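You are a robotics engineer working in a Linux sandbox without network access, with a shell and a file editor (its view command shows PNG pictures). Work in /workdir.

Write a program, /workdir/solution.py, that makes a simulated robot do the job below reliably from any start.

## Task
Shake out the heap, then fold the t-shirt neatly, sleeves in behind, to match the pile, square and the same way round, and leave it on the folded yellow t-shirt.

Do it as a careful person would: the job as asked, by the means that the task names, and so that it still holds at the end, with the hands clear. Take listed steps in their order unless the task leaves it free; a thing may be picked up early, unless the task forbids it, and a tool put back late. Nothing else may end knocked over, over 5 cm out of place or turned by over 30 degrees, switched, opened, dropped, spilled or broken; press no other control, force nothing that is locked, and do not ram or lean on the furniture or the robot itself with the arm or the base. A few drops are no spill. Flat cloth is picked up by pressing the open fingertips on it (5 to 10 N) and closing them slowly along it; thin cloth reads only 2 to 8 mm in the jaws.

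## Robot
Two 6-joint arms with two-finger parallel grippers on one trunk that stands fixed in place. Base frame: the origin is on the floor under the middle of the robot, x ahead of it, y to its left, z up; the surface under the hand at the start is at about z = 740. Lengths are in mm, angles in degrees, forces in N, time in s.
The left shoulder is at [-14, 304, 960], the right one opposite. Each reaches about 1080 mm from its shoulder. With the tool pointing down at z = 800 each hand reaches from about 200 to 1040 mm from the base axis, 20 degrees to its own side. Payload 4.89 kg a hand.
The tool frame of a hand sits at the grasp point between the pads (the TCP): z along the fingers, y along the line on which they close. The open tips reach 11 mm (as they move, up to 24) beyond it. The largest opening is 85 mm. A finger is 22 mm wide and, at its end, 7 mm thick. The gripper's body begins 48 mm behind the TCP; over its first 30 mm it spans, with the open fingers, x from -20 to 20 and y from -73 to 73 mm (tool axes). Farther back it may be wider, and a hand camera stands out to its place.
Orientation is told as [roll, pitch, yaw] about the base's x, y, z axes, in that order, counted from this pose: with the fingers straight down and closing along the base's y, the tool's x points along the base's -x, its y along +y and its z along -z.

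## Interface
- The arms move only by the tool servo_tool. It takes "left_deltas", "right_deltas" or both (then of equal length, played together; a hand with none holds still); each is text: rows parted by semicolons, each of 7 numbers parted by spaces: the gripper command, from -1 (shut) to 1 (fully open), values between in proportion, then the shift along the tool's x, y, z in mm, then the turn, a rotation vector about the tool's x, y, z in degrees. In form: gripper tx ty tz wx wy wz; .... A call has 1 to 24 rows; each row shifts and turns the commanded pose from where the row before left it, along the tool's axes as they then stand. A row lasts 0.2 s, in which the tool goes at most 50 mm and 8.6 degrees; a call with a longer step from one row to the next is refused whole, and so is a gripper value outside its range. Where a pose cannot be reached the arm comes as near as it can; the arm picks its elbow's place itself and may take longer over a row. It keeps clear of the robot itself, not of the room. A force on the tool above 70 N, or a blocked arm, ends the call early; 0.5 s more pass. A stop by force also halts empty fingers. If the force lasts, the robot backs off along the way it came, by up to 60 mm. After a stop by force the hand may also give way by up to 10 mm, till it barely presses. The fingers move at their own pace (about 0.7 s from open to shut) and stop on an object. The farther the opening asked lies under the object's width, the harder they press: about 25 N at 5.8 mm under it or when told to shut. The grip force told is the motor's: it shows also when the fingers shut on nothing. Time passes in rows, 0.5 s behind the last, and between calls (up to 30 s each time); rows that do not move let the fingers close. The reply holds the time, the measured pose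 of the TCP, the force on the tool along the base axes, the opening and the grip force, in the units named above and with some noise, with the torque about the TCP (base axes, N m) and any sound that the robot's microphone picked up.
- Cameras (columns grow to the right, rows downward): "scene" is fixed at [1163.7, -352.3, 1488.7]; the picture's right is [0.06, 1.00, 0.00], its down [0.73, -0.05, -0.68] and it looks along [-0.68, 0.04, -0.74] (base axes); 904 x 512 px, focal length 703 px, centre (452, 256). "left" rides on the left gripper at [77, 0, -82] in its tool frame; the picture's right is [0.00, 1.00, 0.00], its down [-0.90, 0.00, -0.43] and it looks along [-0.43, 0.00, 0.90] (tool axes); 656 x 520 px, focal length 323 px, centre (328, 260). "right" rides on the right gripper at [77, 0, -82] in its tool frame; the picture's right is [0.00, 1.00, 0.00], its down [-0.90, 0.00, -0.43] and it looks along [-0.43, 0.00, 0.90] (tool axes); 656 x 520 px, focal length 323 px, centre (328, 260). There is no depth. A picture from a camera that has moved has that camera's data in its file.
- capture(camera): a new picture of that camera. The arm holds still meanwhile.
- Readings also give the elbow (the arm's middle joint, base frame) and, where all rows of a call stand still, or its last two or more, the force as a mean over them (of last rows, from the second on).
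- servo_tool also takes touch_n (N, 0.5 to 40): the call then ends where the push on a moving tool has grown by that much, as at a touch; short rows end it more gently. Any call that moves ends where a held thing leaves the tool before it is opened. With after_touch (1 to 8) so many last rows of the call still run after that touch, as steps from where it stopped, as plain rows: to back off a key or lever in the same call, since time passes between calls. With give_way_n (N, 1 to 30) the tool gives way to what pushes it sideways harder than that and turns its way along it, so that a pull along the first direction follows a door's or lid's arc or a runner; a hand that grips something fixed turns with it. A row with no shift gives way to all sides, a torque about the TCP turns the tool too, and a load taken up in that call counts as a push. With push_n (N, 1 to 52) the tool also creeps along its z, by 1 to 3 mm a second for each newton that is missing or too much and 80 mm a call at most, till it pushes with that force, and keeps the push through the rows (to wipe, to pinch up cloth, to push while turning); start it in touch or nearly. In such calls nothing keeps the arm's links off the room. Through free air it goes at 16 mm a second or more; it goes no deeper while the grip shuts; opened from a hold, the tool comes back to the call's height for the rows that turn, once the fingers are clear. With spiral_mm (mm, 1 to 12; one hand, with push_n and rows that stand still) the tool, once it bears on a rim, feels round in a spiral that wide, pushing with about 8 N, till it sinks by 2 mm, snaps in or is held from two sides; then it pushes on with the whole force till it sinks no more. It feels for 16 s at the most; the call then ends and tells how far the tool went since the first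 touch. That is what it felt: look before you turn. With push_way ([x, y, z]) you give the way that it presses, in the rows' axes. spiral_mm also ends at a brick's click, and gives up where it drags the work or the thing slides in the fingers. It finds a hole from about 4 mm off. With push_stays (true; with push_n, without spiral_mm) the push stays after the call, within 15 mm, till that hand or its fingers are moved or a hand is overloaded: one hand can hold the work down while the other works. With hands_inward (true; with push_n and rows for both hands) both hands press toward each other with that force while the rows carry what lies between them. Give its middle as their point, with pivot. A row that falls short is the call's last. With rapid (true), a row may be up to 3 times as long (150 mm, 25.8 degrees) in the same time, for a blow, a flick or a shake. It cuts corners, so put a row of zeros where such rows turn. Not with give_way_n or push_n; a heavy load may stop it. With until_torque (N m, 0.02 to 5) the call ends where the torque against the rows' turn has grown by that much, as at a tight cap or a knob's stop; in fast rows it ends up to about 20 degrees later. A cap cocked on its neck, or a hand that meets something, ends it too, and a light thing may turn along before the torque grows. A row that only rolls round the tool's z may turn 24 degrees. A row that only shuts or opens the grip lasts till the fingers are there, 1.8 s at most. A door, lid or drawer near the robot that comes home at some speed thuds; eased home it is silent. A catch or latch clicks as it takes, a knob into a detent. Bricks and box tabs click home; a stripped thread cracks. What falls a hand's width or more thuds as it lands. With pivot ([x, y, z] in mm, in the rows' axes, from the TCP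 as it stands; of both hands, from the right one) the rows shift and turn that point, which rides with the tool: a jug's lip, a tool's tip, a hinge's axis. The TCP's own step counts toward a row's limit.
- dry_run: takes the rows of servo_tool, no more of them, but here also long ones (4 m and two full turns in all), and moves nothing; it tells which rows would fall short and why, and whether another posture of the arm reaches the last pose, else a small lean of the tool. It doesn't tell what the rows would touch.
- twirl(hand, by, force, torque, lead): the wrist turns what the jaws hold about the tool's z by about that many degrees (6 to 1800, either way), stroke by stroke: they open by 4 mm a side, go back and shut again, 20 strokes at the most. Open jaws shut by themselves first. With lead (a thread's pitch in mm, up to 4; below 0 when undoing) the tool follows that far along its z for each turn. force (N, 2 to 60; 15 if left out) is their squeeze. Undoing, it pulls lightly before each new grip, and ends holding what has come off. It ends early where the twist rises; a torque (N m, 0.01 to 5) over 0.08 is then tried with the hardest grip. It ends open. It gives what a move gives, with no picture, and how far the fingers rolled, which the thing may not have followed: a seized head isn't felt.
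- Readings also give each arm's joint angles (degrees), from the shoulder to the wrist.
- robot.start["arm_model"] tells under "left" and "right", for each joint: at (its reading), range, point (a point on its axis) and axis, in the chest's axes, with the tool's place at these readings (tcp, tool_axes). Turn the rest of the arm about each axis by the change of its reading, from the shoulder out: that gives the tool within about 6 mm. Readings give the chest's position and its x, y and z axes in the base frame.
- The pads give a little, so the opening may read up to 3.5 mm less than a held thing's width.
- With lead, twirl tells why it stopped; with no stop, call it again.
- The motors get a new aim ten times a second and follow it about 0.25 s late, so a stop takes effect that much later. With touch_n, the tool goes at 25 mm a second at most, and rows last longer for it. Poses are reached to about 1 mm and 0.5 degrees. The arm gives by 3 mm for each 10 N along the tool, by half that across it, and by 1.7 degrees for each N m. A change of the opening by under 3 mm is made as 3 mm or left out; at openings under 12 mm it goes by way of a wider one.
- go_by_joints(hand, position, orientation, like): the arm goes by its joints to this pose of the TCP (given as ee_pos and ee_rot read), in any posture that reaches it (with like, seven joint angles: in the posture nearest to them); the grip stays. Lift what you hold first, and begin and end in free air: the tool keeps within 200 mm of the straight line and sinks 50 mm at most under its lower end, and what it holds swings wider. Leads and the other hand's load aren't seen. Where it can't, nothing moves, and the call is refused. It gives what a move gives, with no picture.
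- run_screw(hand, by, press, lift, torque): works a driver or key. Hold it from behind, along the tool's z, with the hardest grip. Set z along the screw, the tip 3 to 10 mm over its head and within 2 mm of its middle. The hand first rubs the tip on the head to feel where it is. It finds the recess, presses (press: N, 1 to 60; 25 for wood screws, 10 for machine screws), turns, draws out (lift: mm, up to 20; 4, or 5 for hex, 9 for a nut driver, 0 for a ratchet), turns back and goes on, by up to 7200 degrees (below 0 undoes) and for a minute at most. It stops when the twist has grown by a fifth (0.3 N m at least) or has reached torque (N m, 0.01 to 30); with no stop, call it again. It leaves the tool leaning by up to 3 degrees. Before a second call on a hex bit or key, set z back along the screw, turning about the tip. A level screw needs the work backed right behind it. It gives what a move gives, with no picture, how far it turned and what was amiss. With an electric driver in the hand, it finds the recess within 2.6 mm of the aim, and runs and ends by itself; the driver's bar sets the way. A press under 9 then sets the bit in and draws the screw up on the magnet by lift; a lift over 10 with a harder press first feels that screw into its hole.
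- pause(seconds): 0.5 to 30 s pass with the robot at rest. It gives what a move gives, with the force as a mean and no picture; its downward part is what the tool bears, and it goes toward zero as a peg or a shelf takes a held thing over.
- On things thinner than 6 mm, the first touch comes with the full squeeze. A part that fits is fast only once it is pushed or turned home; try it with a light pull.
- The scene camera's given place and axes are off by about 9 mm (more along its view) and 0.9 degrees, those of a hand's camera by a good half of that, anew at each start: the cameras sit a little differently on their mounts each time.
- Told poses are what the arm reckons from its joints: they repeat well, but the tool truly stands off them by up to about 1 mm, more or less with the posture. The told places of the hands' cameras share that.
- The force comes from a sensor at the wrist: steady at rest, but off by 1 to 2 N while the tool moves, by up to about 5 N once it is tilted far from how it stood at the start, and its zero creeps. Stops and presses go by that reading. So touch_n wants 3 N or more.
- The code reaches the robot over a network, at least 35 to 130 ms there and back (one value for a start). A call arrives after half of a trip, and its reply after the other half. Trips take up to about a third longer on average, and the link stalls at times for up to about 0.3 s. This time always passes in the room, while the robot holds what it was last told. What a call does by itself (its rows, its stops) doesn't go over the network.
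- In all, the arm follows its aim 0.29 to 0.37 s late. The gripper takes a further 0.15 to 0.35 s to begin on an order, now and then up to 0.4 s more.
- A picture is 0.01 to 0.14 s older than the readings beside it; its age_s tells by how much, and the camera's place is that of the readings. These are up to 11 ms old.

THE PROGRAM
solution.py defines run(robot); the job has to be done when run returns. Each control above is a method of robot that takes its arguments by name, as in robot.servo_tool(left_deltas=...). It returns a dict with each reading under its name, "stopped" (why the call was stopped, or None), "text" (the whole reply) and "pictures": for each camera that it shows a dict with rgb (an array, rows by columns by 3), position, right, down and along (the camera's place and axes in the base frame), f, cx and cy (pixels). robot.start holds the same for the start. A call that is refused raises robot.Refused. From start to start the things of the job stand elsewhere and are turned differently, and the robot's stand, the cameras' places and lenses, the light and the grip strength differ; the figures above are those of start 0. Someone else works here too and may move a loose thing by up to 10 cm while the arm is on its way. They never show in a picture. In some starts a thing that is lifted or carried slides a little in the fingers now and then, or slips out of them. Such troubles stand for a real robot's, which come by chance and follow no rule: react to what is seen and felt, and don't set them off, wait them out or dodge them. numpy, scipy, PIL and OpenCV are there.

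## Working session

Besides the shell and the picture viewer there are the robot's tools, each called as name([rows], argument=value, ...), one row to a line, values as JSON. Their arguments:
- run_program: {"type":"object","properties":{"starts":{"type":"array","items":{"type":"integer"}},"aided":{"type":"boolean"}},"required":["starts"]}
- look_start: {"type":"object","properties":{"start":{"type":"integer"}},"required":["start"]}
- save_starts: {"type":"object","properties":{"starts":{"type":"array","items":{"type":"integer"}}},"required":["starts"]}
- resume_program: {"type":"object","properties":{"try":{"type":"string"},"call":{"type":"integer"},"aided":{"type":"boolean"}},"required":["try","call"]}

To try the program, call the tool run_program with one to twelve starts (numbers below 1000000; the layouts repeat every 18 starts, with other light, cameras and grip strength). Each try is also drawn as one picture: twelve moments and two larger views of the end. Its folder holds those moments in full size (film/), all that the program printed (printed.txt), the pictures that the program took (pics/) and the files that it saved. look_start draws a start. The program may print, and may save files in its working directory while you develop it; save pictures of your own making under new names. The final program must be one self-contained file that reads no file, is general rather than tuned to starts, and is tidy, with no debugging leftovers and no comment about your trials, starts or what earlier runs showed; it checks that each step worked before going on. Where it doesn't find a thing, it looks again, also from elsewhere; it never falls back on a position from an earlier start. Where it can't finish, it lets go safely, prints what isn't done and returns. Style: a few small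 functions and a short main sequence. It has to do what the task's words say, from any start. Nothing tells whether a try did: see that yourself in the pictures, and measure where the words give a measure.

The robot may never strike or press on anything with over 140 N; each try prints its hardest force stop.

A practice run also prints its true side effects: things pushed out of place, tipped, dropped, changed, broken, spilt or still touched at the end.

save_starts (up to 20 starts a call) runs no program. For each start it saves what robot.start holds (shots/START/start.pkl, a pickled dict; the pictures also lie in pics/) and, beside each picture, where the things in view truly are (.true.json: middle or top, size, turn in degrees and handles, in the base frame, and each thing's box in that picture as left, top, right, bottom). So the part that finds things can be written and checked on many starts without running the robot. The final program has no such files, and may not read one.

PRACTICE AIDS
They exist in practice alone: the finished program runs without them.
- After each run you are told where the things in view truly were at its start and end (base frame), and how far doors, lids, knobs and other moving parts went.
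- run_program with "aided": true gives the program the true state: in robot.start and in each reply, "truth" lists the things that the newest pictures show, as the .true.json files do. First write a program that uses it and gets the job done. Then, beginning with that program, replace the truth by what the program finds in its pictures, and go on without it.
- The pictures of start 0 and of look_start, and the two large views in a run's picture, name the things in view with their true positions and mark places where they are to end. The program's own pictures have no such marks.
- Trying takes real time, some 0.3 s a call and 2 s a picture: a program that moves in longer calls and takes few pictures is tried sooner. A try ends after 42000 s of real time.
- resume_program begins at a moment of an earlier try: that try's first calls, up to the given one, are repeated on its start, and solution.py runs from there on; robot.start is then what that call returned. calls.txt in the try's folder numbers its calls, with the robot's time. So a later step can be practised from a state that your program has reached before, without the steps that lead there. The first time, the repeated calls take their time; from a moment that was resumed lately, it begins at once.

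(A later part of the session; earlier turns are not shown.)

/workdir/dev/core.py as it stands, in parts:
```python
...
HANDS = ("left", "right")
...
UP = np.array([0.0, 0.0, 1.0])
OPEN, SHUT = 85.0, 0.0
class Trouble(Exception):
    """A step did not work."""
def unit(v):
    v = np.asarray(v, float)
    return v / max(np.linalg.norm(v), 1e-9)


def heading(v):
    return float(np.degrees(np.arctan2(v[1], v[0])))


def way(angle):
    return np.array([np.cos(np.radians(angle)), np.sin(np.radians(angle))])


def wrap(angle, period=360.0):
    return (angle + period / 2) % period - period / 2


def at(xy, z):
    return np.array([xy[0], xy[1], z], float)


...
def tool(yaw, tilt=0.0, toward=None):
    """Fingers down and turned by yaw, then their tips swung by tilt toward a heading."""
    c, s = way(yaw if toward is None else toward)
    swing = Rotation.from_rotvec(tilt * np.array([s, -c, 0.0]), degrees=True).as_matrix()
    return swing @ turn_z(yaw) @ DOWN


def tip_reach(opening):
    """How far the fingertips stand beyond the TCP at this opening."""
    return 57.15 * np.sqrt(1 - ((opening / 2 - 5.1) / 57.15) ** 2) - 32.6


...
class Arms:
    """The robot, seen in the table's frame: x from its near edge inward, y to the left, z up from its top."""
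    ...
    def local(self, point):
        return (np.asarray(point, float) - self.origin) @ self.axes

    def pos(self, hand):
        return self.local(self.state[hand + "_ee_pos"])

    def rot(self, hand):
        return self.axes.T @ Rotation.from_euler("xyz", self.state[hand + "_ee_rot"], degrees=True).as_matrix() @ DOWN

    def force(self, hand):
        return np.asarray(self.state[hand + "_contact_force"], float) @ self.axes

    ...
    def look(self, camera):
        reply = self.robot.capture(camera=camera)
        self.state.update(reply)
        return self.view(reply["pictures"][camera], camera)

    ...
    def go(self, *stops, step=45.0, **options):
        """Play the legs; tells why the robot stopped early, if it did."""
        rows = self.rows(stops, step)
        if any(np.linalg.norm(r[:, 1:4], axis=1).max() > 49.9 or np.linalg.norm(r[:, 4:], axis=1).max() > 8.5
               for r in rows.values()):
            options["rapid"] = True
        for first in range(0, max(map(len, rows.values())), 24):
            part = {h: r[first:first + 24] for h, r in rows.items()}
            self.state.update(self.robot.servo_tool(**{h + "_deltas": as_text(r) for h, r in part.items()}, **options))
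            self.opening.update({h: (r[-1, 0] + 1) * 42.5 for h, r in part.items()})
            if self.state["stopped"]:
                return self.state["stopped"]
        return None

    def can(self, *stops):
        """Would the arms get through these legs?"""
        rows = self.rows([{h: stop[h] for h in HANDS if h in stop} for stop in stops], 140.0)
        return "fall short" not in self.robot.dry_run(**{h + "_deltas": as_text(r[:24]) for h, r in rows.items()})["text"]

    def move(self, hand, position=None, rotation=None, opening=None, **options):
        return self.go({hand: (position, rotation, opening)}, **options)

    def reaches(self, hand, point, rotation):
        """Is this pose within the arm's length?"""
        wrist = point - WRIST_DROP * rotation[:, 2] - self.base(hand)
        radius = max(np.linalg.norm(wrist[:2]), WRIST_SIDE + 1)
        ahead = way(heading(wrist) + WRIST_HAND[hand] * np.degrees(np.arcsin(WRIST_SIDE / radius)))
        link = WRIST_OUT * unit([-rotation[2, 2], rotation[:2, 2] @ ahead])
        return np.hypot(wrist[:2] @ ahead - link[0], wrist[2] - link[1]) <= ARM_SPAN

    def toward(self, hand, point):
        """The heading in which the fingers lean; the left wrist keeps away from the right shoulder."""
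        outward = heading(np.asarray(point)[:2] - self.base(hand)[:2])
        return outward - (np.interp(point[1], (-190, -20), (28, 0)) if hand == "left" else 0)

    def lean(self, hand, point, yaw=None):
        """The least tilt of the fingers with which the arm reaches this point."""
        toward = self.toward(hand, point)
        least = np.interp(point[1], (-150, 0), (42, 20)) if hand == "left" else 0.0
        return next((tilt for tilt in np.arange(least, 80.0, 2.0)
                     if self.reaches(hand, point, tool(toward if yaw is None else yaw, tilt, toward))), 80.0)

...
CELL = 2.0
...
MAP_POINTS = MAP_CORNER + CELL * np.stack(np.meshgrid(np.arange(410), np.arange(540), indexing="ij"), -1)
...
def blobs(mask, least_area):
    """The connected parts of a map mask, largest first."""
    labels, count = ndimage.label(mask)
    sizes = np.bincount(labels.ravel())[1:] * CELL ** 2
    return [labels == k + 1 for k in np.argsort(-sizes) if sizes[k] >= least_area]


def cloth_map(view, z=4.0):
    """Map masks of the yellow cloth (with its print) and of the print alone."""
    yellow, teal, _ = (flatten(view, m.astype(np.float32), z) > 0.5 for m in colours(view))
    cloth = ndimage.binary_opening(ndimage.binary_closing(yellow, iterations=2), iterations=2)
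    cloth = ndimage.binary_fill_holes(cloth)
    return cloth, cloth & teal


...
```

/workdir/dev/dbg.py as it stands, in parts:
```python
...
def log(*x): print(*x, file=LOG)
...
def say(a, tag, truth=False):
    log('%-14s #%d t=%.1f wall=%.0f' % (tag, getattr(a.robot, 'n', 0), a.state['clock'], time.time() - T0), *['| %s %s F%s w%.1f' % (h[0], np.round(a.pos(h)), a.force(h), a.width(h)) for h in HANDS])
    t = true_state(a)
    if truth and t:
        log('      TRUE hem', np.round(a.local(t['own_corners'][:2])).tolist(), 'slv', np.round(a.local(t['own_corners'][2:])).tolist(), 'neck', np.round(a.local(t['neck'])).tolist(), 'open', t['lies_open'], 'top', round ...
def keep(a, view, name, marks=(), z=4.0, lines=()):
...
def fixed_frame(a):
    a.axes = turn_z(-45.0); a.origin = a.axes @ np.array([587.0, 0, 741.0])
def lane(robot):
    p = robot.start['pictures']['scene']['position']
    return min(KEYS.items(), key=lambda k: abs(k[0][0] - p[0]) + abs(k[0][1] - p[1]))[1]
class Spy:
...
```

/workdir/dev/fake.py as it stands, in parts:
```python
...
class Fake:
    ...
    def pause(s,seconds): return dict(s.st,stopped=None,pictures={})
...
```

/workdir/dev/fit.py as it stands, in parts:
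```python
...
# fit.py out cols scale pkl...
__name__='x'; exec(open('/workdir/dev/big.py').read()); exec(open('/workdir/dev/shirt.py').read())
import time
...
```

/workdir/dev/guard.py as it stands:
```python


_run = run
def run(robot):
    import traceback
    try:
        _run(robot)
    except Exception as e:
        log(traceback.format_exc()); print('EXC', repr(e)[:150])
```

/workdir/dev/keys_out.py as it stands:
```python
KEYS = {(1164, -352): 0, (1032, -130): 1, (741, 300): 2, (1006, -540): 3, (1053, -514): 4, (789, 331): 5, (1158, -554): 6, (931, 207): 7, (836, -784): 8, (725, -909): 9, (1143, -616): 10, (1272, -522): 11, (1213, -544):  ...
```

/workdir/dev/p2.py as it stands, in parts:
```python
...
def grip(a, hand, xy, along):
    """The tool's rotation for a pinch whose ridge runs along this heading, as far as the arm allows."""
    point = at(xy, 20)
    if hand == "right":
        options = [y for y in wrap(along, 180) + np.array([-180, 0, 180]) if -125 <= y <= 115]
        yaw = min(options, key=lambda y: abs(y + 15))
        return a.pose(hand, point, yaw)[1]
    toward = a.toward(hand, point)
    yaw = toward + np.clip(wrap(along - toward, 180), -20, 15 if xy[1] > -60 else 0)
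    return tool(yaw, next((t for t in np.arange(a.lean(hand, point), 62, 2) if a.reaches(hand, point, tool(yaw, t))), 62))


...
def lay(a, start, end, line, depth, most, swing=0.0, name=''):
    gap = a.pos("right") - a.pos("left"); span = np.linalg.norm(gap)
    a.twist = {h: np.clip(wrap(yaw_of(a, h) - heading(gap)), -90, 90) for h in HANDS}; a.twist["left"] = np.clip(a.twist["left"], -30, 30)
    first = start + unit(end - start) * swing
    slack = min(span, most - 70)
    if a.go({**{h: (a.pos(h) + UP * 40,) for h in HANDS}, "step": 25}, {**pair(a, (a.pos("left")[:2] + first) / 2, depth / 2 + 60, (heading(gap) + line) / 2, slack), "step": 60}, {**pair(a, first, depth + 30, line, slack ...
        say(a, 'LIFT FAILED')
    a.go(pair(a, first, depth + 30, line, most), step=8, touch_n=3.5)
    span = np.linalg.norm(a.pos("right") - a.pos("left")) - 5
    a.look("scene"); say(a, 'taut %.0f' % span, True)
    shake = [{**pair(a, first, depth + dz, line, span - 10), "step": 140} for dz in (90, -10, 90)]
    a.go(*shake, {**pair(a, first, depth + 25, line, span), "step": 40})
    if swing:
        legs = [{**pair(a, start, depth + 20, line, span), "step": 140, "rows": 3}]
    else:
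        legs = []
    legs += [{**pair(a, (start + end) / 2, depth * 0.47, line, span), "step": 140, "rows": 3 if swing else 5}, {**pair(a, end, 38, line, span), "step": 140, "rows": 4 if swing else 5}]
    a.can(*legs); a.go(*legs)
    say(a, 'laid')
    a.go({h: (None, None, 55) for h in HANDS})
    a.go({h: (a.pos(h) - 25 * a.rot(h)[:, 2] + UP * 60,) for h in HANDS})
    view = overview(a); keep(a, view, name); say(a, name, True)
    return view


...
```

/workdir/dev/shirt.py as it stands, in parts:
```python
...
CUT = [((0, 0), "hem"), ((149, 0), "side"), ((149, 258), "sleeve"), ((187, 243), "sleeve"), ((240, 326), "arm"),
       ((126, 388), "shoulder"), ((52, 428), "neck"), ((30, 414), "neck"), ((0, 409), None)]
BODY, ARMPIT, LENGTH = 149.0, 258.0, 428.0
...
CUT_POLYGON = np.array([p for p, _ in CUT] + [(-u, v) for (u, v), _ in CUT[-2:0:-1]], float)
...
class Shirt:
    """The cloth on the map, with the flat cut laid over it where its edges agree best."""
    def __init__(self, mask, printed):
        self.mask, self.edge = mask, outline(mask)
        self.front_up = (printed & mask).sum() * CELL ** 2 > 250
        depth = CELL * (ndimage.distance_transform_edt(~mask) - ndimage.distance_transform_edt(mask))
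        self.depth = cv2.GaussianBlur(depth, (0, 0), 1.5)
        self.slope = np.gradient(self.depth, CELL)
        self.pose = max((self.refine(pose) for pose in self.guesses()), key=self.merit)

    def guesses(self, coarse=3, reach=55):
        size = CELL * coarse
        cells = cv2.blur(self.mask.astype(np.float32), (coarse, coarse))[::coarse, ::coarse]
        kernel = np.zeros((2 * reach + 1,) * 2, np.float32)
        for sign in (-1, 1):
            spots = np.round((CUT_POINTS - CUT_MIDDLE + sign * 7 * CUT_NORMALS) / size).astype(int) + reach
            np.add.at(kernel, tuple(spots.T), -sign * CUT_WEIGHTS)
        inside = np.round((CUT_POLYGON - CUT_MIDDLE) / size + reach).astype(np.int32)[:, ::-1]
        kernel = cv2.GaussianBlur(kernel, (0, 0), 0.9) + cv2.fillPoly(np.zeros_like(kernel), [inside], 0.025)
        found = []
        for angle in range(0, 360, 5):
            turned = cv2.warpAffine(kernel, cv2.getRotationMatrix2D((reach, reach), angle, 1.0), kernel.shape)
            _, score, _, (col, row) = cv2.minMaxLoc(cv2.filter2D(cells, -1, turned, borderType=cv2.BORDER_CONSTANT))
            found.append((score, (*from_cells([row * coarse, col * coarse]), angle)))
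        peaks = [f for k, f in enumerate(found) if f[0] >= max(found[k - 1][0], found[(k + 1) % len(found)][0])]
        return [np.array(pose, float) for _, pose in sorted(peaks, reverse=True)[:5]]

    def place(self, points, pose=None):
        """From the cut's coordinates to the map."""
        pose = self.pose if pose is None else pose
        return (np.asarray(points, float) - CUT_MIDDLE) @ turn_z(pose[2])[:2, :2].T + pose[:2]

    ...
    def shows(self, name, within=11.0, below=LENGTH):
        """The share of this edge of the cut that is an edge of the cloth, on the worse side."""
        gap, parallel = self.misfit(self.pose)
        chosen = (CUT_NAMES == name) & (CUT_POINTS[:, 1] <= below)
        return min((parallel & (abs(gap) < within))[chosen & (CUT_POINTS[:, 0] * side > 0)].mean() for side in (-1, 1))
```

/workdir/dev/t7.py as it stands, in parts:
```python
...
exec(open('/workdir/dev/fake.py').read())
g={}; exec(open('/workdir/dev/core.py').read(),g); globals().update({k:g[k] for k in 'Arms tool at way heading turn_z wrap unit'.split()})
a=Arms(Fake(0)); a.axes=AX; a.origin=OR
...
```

View /workdir/dev/v.png

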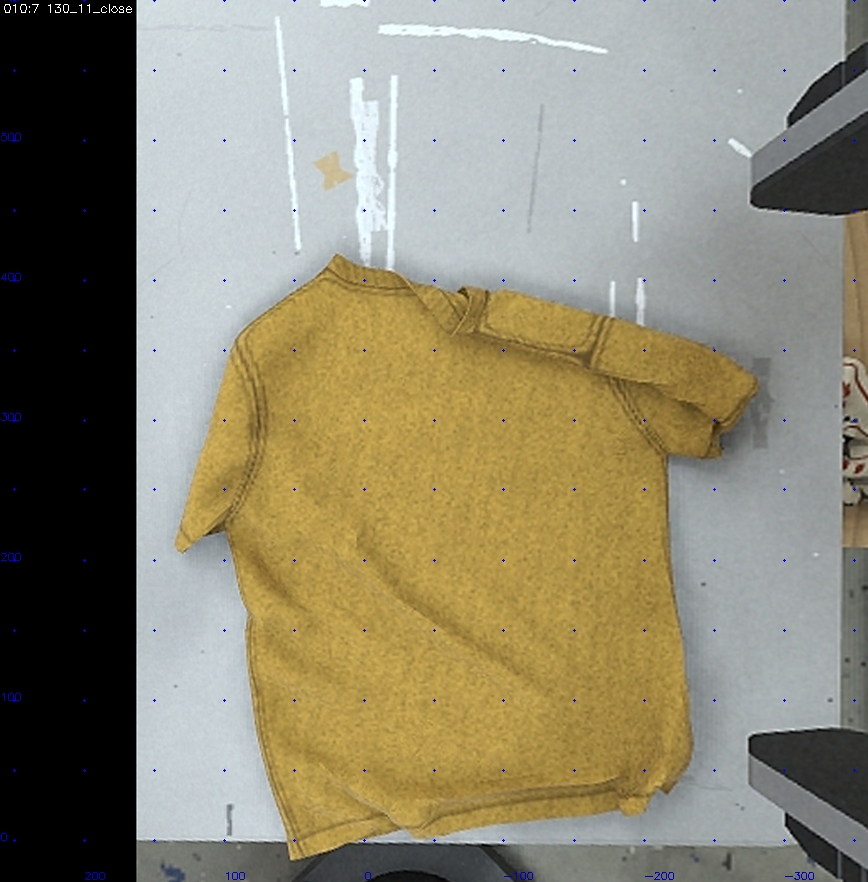

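```bash
cd /workdir; python3 - <<'E'
s=open('dev/core.py').read()
s=s.replace('''            if self.state["stopped"]:
                return self.state["stopped"]
        return None
''','''            if self.state["stopped"]:
                return self.state["stopped"]
            if "out of reach" in self.state["text"]:
                return "a pose was out of reach"
        return None

    def must(self, *stops, **options):
        reason = self.go(*stops, **options)
        if reason:
            raise Trouble(reason)
''')
s=s.replace('''(np.interp(point[1], (-190, -20), (28, 0)) if hand == "left" else 0)''','''(np.interp(point[1], (-150, 0, 150), (30, 24, 10)) if hand == "left" else 0)''')
s=s.replace('''least = np.interp(point[1], (-150, 0), (42, 20)) if hand == "left" else 0.0''','''least = np.interp(point[1], (-30, 100), (42, 24)) if hand == "left" else 0.0''')
s=s.replace('''    def force(self, hand):''','''    def yaw(self, hand):
        return wrap(heading(self.rot(hand)[:, 1]) - 90)

    def force(self, hand):''')
open('dev/core.py','w').write(s)
E
grep -h "out of reach" runs/010_start*/log.txt | head -3 | cut -c1-400
cat > dev/p3.py <<'E'


# ---------------------------------------------------------------- handling cloth
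FAST = 100.0
PARK = (np.array([-130.0, 200.0, 260.0]), tool(-10, 25), OPEN)
YAW_RANGE = (-125.0, 115.0)
LOW = 35.0


def overview(a, centre=(300.0, -40.0), height=480.0):
    yaw = 90.0 if a.yaw("right") > 0 else -90.0
    spot = at(np.asarray(centre) + 62 * way(yaw), height)
    rise = {h: (a.pos(h) + UP * max(0, 110 - a.pos(h)[2]),) for h in HANDS}
    a.must({**rise, "step": 50}, {"right": (spot, tool(yaw, -11), OPEN), "left": PARK}, step=FAST)
    return a.look("right")


def see_shirt(a, *where):
    view = overview(a, *where)
    cloth, printed = cloth_map(view)
    parts = blobs(cloth & a.free, 3000)
    if not parts:
        raise Trouble("the t-shirt is not in view")
    shirt = Shirt(parts[0], printed); shirt.view = view
    return shirt


def grip(a, hand, xy, along):
    """The tool's rotation for a pinch whose ridge runs along this heading, as far as the arm allows."""
    point = at(xy, 20)
    if hand == "right":
        options = [y for y in wrap(along, 180) + np.array([-180, 0, 180]) if YAW_RANGE[0] <= y <= YAW_RANGE[1]]
        return a.pose(hand, point, min(options, key=lambda y: abs(y + 15)))[1]
    toward = a.toward(hand, point)
    yaw = toward + np.clip(wrap(along - toward, 180), -15, 15 if xy[1] > 60 else 0)
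    return tool(yaw, next((t for t in np.arange(a.lean(hand, point), 54, 2) if a.reaches(hand, point, tool(yaw, t))), 54))


def corner_pick(a, hand, shirt, tip, bite=12.0):
    """Where and how to pinch this corner of the cloth, on the table's top."""
    inward = shirt.inward(tip)
    spot = tip + bite * inward
    if spot[0] < 14:
        inner = MAP_POINTS[shirt.mask & (MAP_POINTS[..., 0] >= 14) & (shirt.depth < -8)]
        spot = inner[np.argmin(np.linalg.norm(inner - spot, axis=1))]
    return spot, grip(a, hand, spot, heading(inward))


def pinch(a, picks, opening=45.0, level=0.0):
    def pose(hand, lift):
        xy, rotation = picks[hand]
        low = 11 * abs(rotation[2, 0]) + opening / 2 * abs(rotation[2, 1])
        return at(xy, level + low + lift) - rotation[:, 2] * tip_reach(opening)
    a.must({**{h: (pose(h, 70), picks[h][1], opening) for h in picks}, "step": FAST},
           {**{h: (pose(h, 13),) for h in picks}, "step": 30})
    for h in picks:
        a.move(h, pose(h, -8 - level), step=5, touch_n=5)
    say(a, 'touch')
    a.go({h: (None, None, SHUT) for h in picks})
    say(a, 'pinched')


def release(a, *hands, opening=50.0):
    a.go({h: (None, None, opening) for h in hands})
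    a.go({h: (a.pos(h) - 25 * a.rot(h)[:, 2] + UP * 50,) for h in hands})


def drag(a, pick, goal):
    pinch(a, {"right": pick})
    a.must({"right": (at(pick[0] + 8 * unit(goal - pick[0]), LOW),), "step": 12},
           {"right": a.pose("right", at(goal, LOW), a.yaw("right")), "step": 35})
    release(a, "right")


# ---------------------------------------------------------------- spreading the shirt
def shake_by_corner(a, shirt, tip):
    """Hang the shirt from one corner, shake it, and trail it over the table to where the left hand reaches."""
    foot, head = np.array([380.0, -235.0]), np.array([125.0, 165.0])
    pinch(a, {"right": corner_pick(a, "right", shirt, tip)})
    here, yaw = a.pos("right"), a.yaw("right")
    top = a.pose("right", at(foot, 640), yaw)[1]
    a.must({"right": (here + UP * 40,), "step": 25}, {"right": (at(0.6 * here[:2] + 0.4 * foot, 400),), "step": 70},
           {"right": (at(foot, 570), top), "step": 70},
           *[{"right": (at(foot, z),), "step": 140} for z in (520, 640, 520, 640)], {"right": (at(foot, 525),), "step": 50})
    a.must({"right": a.pose("right", at(head - 25 * unit(head - foot), LOW + 5), yaw), "step": 70},
           {"right": (at(head, LOW),), "step": 25})
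    release(a, "right")
    return head


def left_can_take(a, picks):
    spot, rotation = picks["left"]
    above = {h: (at(xy, 90) - 15 * r[:, 2], r) for h, (xy, r) in picks.items()}
    return spot[1] > -195 and a.reaches("left", at(spot, 20), rotation) and a.can(above, {h: (p - UP * 80,) for h, (p, _) in above.items()})


def take_two(a, shirt, tips):
    """Pinch two corners; the right hand first draws the nearer one to where the left hand reaches."""
    for _ in range(3):
        tips = sorted(tips, key=lambda p: p @ way(-35))
        picks = {h: corner_pick(a, h, shirt, tip) for h, tip in zip(HANDS, tips)}
        keep(a, shirt.view, 'take', tips + [p[0] for p in picks.values()])
        if left_can_take(a, picks):
            pinch(a, picks)
            return
        spot = picks["left"][0]
        y = np.clip(spot[1] - 0.3 * max(spot[0] - 100, 0), -120, 150)
        goal = np.array([np.interp(y, (-120, 150), (45, 130)), y])
        span, middle = np.linalg.norm(tips[1] - tips[0]), shirt.middle
        drag(a, corner_pick(a, "right", shirt, tips[0]), goal)
        shirt = see_shirt(a)
        say(a, 'dragged', True)
        first = goal + tips[0] - spot
        second = first + unit(tips[1] - first) * min(span, np.linalg.norm(tips[1] - first))
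        tips = [shirt.corner_near(new, unit(old - middle)) for new, old in zip((first, second), tips)]
    raise Trouble("the left hand does not reach the t-shirt")


class Hold:
    """Both hands hold the cloth; a stop is given by the left hand's place and the line to the right one."""

    def __init__(self, a):
        self.a = a
        gap = a.pos("right") - a.pos("left")
        self.line, self.span = heading(gap), np.linalg.norm(gap)
        self.twist = wrap(a.yaw("right") - self.line)

    def stop(self, xy, z, line, span=None, **more):
        far = at(xy + way(line) * (span or self.span), z)
        return {"left": self.a.pose("left", at(xy, z)),
                "right": self.a.pose("right", far, np.clip(line + self.twist, *YAW_RANGE)), **more}

    def lift_and_stretch(self, xy, z, line, most):
        a, self.span = self.a, min(self.span, most - 70)
        a.must({**{h: (a.pos(h) + UP * 40,) for h in HANDS}, "step": 25},
               self.stop((a.pos("left")[:2] + xy) / 2, z / 2 + 60, (self.line + line) / 2, step=60), self.stop(xy, z, line, step=60))
        a.go(self.stop(xy, z, line, most), step=8, touch_n=3.5)
        self.span = np.linalg.norm(a.pos("right") - a.pos("left")) - 5
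        say(a, 'taut %.0f' % self.span, True)
        a.must(*[self.stop(xy, z + dz, line, self.span - 10, step=140) for dz in (80, -20, 80)], self.stop(xy, z, line, step=40))

    def lay(self, start, end, z, line):
        """Lower the hanging cloth along a slope, so that it trails flat behind the hands."""
        a, last = self.a, end - 20 * unit(end - start)
        a.must(self.stop(start, z, line, step=30), {"rows": 2})
        a.must(*[self.stop(start + (last - start) * k, z + (LOW + 6 - z) * k, line, rows=2, step=140) for k in (1 / 3, 2 / 3, 1)],
               self.stop(end, LOW, line))
        say(a, 'laid')
        release(a, *HANDS)


def lay_by_any(a, shirt, tips):
    """Stretch the shirt between two corners and lay it down; gives the left hand's last place and the hands' line."""
    take_two(a, shirt, tips)
    hold = Hold(a)
    hold.lift_and_stretch(np.array([30.0, 20.0]), 420, -20, 550)
    start, end, z, line = ((5, -100), (130, 190), 350, -23) if hold.span > 410 else ((45, -185), (170, 185), 430, -12)
    hold.lay(np.array(start, float), np.array(end, float), z, line)
    return np.array(end, float), line


def lay_by_hem(a, shirt):
    """Hang the shirt from its hem and lay it on its front."""
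    take_two(a, shirt, shirt.hem_corners())
    hold = Hold(a)
    top_faces_left = way(hold.line + 90) @ shirt.up > 0
    near, far = np.array([45.0, -190.0]), np.array([145.0, 185.0])
    start, end = (near, far) if top_faces_left == shirt.front_up else (far, near)
    hold.lift_and_stretch(start + (end - start) * 0.15, 460, -15, 350)
    hold.lay(start, end, 435, -15)
    return end, -15


def spread(a, rounds=9):
    shirt = see_shirt(a)
    anchor, line, blind = None, None, 0
    for _ in range(rounds):
        report(a, shirt)
        if shirt.lies_flat() and not shirt.front_up:
            return shirt
        if a.state['clock'] > DEADLINE: break
        try:
            if anchor is not None and shirt.shows_hem():
                anchor, line = lay_by_hem(a, shirt)
                blind = 0
            elif anchor is None:
                anchor, line = shake_by_corner(a, shirt, shirt.farthest(shirt.middle)), None
            elif line is None:
                tail = shirt.farthest(anchor)
                head = shirt.corner_near(anchor, unit(anchor - tail))
                log('kite', np.linalg.norm(tail - head))
                if np.linalg.norm(tail - head) > 435 or blind:
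                    anchor, line = lay_by_any(a, shirt, [head, tail])
                    blind = 0
                else:
                    anchor, blind = shake_by_corner(a, shirt, tail), 1
            else:
                apex = shirt.extreme(way(line + 90) * np.sign((shirt.middle - anchor) @ way(line + 90)))
                if blind < 2:
                    anchor, line = lay_by_any(a, shirt, [shirt.corner_near(anchor, unit(anchor - shirt.middle)), apex])
                    blind += 1
                else:
                    anchor, line, blind = shake_by_corner(a, shirt, apex), None, 0
        except Trouble as trouble:
            log('TROUBLE', trouble)
            let_go(a)
            anchor, line, blind = None, None, 0
        shirt = see_shirt(a)
    raise Trouble("the t-shirt did not come to lie flat")


def let_go(a):
    held = [h for h in HANDS if a.opening[h] < 15]
    if held:
        a.go({h: (at(a.pos(h), LOW + 25),) for h in held})
        release(a, *held)


# ---------------------------------------------------------------- folding
HALF_WIDTH = 90.0


def fold_over(a, edge, goal, bite, opening, level=0.0, pad=8.0, rise=0.6):
    """Turn a flap over, so that this point of its edge comes to lie at the goal."""
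    ahead = unit(goal - edge)
    spot = edge + ahead * (bite - opening / 2)
    pinch(a, {"right": (spot, grip(a, "right", spot, heading(ahead) + 90))}, opening, level)
    yaw, end = a.yaw("right"), goal - ahead * V['short']
    reach = np.linalg.norm(end - spot) / 2
    base = tip_reach(SHUT) + pad
    legs = [{"right": (at(spot + (end - spot) * k, base + 4 + rise * reach * h), tool(yaw, V['tilt'] * k, heading(-ahead)))}
            for k, h in ((0.12, 0.5), (0.35, 1.0), (0.65, 1.0), (0.9, 0.4), (1.0, 0.0))]
    a.must(*legs, step=25 if reach < 80 else 35)
    say(a, 'over')
    release(a, "right", opening=30)


def fold_side(a, shirt, side, where):
    def mirror(point, half):
        u, v = shirt.own(point)
        return shirt.place((side * 2 * half - u, v))
    across = shirt.place((side, 0)) - shirt.place((0, 0))
    now = shirt
    for part in V['order']:
        own = shirt.own(now.edge)
        out = side * own[:, 0]
        band = {'sleeve': own[:, 1] > 215, 'hem': (own[:, 1] > own[:, 1].min() + 18) & (own[:, 1] < own[:, 1].min() + 45),
                'waist': abs(own[:, 1] - 170) < 15, 'any': own[:, 1] > -99}[part] & (now.edge[:, 0] > 6)
        tips = band & (out > out[band].max() - (22 if part == 'sleeve' else 5))
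        v = np.median(own[tips, 1])
        row = band & (abs(own[:, 1] - v) < 4)
        edge = now.edge[row][np.argmax(out[row])] if row.any() else now.edge[band][np.argmax(out[band])]
        excess = side * shirt.own(edge)[0] - HALF_WIDTH
        log('fold', side, part, np.round(shirt.own(edge)), 'excess %.0f' % excess)
        if excess < 14:
            continue
        goal = mirror(edge, HALF_WIDTH)
        keep(a, now.view, part, [edge, goal], lines=[shirt.place([(s * HALF_WIDTH, -20), (s * HALF_WIDTH, 450)]) for s in (-1, 1)])
        fold_over(a, edge, goal, V['bite'] + (10 if part == 'sleeve' else 0), V['open'], pad=12)
        now = see_shirt(a, *where)
        say(a, 'folded', True)
    return now


def fold(a, shirt):
    where = (shirt.place((0, 214)), 380)
    shirt = see_shirt(a, *where)
    now = shirt
    for side in (-1, 1):
        shirt.edge, shirt.view = now.edge, now.view
        now = fold_side(a, shirt, side, where)
    own = shirt.own(now.edge)
    middle = abs(own[:, 0]) < 25
    edge, goal = shirt.place((0, own[middle, 1].min())), shirt.place((0, own[:, 1].max() - 14))
    keep(a, now.view, 'strip', [edge, goal], lines=[shirt.place([(s * HALF_WIDTH, -20), (s * HALF_WIDTH, 450)]) for s in (-1, 1)])
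    fold_over(a, edge, goal, 32, 40, pad=22, rise=V['rise'])
    now = see_shirt(a, shirt.place((0, 300)), 300)
    say(a, 'halved', True)
    own = shirt.own(now.edge)
    u = (np.percentile(own[:, 0], 8) + np.percentile(own[:, 0], 92)) / 2
    edge = shirt.place((u, own[abs(own[:, 0] - u) < 25, 1].min()))
    keep(a, now.view, 'packet', [edge])
    return edge, shirt.up


def put_on_pile(a, edge, up, pile, length=220.0):
    centre, collar, top = pile
    spot = edge + up * 12
    turn = wrap(heading(-collar) - heading(up))
    yaws = [(y, y + t) for y in wrap(heading(up) + 90, 180) + np.array([-180, 0, 180]) for t in (turn, turn - 360 * np.sign(turn))]
    first, last = min(yaws, key=lambda p: max(abs(p[0] + 5), abs(p[1] + 5)))
    pinch(a, {"right": a.pose("right", at(spot, 20), first)[:0] + (spot, a.pose("right", at(spot, 20), first)[1])}, 45, 14)
    end = centre - collar * (length / 2 - 12)
    start = end + collar * (length + 5)
    high = top + length + 45
    lifted = spot + up * length * 0.8
    a.must({"right": (a.pos("right") + UP * 20,), "step": 12}, {"right": (at(lifted, length + 25),), "step": 35}, {"right": (at(lifted, high + 20),)})
    a.look("scene"); say(a, 'hanging', True)
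    a.must({"right": a.pose("right", at((lifted + start) / 2, high + 20), (first + last) / 2)}, {"right": a.pose("right", at(start, high), last)}, {"rows": 3}, step=35)
    a.look("scene"); say(a, 'above', True)
    a.must({"right": a.pose("right", at(start, high - 25), last), "step": 15},
           {"right": a.pose("right", at(end + collar * 15, top + 50), last), "step": 30}, {"right": a.pose("right", at(end, top + 38), last), "step": 12})
    say(a, 'put')
    release(a, "right", opening=45)
    view = overview(a, centre - (0, 60), 380); keep(a, view, 'done', z=top + 10); say(a, 'done', True)


def report(a, s):
    log('SHIRT A%.0f hem%.1f side%.1f/%.1f sh%.1f neck%.1f slv%s %s' % (s.area / 1000, s.shows('hem'), s.shows('side', below=120), s.shows('side'), s.shows('shoulder'), s.shows('neck'), np.round(s.sleeves()), 'UP' if s.front_up else ''), 'HEM' * s.shows_hem(), 'FLAT' * s.lies_flat())
    keep(a, s.view, 'look', lines=[s.place(np.r_[CUT_POLYGON, CUT_POLYGON[:1]])] if s.area > 70000 else []); say(a, 'look', True)


VARIANTS = [dict(order=['sleeve', 'hem', 'any'], bite=22, open=32, short=15, tilt=25, rise=0.45),
            dict(order=['waist', 'sleeve', 'hem', 'any'], bite=22, open=32, short=15, tilt=0, rise=0.45),
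            dict(order=['hem', 'sleeve', 'any'], bite=16, open=30, short=10, tilt=25, rise=0.7)]


def run(robot):
    global V, DEADLINE
    a = Arms(Spy(robot)); fixed_frame(a)
    resumed = a.state['clock'] > 5 if 'clock' in a.state else True
    L = 0 if resumed else lane(robot); V = VARIANTS[L % 3]; log('lane', L, V)
    if resumed:
        a.state.update(robot.pause(seconds=0.5))
    DEADLINE = a.state['clock'] + (30 if resumed else 215)
    view = overview(a, (270, 120), 520)
    t = [t for t in a.state['truth'] if t['name'].startswith('folded')][0]
    collar = way(wrap(t['yaw'] + 45 + 90, 180)); pile = a.local(t['centre'])[:2], collar, 51.0
    own = (MAP_POINTS - pile[0]) @ np.array([collar, (-collar[1], collar[0])]).T
    a.free = ~((abs(own[..., 0]) < 165) & (abs(own[..., 1]) < 112)) & (MAP_POINTS[..., 1] < pile[0][1] - 60) & (MAP_POINTS[..., 0] < 700)
    log('pile', pile)
    if resumed:
        shirt = see_shirt(a); report(a, shirt); lay_by_hem(a, shirt); shirt = see_shirt(a); report(a, shirt)
    else:
        shirt = spread(a)
    put_on_pile(a, *fold(a, shirt), pile)
E
python3 - <<'E'
s=open('/workdir/dev/shirt.py').read()
s=s.replace('''        self.front_up = (printed & mask).sum() * CELL ** 2 > 250
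''','''        self.area, self.middle = mask.sum() * CELL ** 2, MAP_POINTS[mask].mean(0)
        self.front_up = bool((printed & mask).sum() * CELL ** 2 > 250)
''')
s=s.replace('''key=self.merit)

''','''key=self.merit)
        self.up = way(self.pose[2] + 90)

    def extreme(self, direction):
        return self.edge[np.argmax(self.edge @ direction)]

    def farthest(self, point):
        return self.edge[np.argmax(np.linalg.norm(self.edge - point, axis=1))]

    def corner_near(self, point, outward):
        """The point of the outline, about here, that sticks out most this way."""
        beyond = np.maximum(np.linalg.norm(self.edge - point, axis=1) - 45, 0)
        return self.edge[np.argmax(self.edge @ outward - 2 * beyond)]

    def inward(self, tip):
        points = MAP_POINTS[self.mask]
        return unit(points[np.linalg.norm(points - tip, axis=1) < 35].mean(0) - tip)

''',1)
s+='''
    def hem_corners(self):
        corners = self.place([(-BODY, 0), (BODY, 0)])
        return [self.corner_near(p, unit(p - self.place((0, BODY)))) for p in corners]

    def sleeves(self):
        """How far the cloth reaches out on each side at the sleeves."""
        u, v = self.own(self.edge).T
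        return np.array([np.max(side * u * (v > 215)) for side in (-1, 1)])

    def shows_hem(self):
        return bool(self.area > 80000 and self.shows("hem", 14) >= 0.5)

    def lies_flat(self):
        return bool(self.area > 108000 and self.shows("side", 18) >= 0.5 and self.shows("neck") >= 0.5)
'''
open('/workdir/dev/shirt.py','w').write(s)
E
dev/b.sh dev/core.py dev/shirt.py dev/keys_out.py dev/dbg.py dev/p3.py dev/guard.py; cat dev/lib0.py | head -30
```

```text
   #28 servo_tool rows 10 took 1.4   left hand out of reach, approached as far as the arm can: row 3 (row 3: the arm would meet the other arm; short by 29.0 mm and 1.0 degrees)
   #30 servo_tool rows 2 took 1.1   left hand out of reach, approached as far as the arm can: row 2 (row 2: the arm would meet the other arm; short by 34.0 mm and 0.0 degrees) / right hand out of reach, approached as far as the arm can: row 2 (row 2: the arm would meet the other arm; short by 8.0 mm and 0.0 degrees)
   #46 servo_tool rows 24 took 4.0   right hand out of reach, approached as far as the arm can: row 8 (row 8: the arm would meet the other arm; short by 7.0 mm and 0.0 degrees)
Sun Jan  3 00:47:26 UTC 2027
import numpy as np, cv2, pickle, time
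from scipy.spatial.transform import Rotation as Rot
np.set_printoptions(precision=1, suppress=True)
R0 = np.diag([-1.0, 1.0, -1.0])
def rpy(r): return Rot.from_euler('xyz', r, degrees=True).as_matrix() @ R0
def to_rpy(R): return Rot.from_matrix(R @ R0).as_euler('xyz', degrees=True)
def down(yaw, tilt=0.0, toward=None):
    """fingers down, turned by yaw; then the fingertips swung by tilt toward the compass direction toward"""
    R = rpy([0, 0, yaw]); t = np.radians(yaw if toward is None else toward)
    return Rot.from_rotvec(np.radians(tilt) * np.array([np.sin(t), -np.cos(t), 0])).as_matrix() @ R
def uv(u, v, z): return np.array([(u + v) / 2**.5, (u - v) / 2**.5, z])
def to_uv(p): p=np.asarray(p,float); return np.stack([(p[...,0]+p[...,1])/2**.5,(p[...,0]-p[...,1])/2**.5,p[...,2]],-1)
class Bot:
    def __init__(s, robot):
        s.r = robot; s.last = dict(robot.start); s.n = 0; s.t0=time.time()
        s.grip = {h: (-1.0 if s.last[h + '_grip_width'] < 15 else s.last[h + '_grip_width'] / 42.5 - 1) for h in ('left', 'right')}
        s.grip = {h: min(1.0,g) for h,g in s.grip.items()}
    def pos(s, h): return np.array(s.last[h + '_ee_pos'], float)
    def rot(s, h): return rpy(s.last[h + '_ee_rot'])
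    def force(s, h): return np.array(s.last[h + '_contact_force'], float)
    def width(s, h): return s.last[h + '_grip_width']
    def upd(s, rep):
        s.last.update(rep)
        if rep.get('stopped'): print('STOPPED', rep['stopped'])
        return rep
    def say(s, tag=''):
        print(tag, 't=%.1f wall=%.0f' % (s.last['clock'], time.time()-s.t0), *['| %s %s %s F%s w%.1f' % (h[0], s.pos(h), np.array(s.last[h+'_ee_rot']), s.force(h), s.width(h)) for h in ('left', 'right')])
    def play(s, paths, **kw):
        """paths: hand -> list of (pos, R, grip), one per row"""
        n = max(len(p) for p in paths.values()); rows = {}
```

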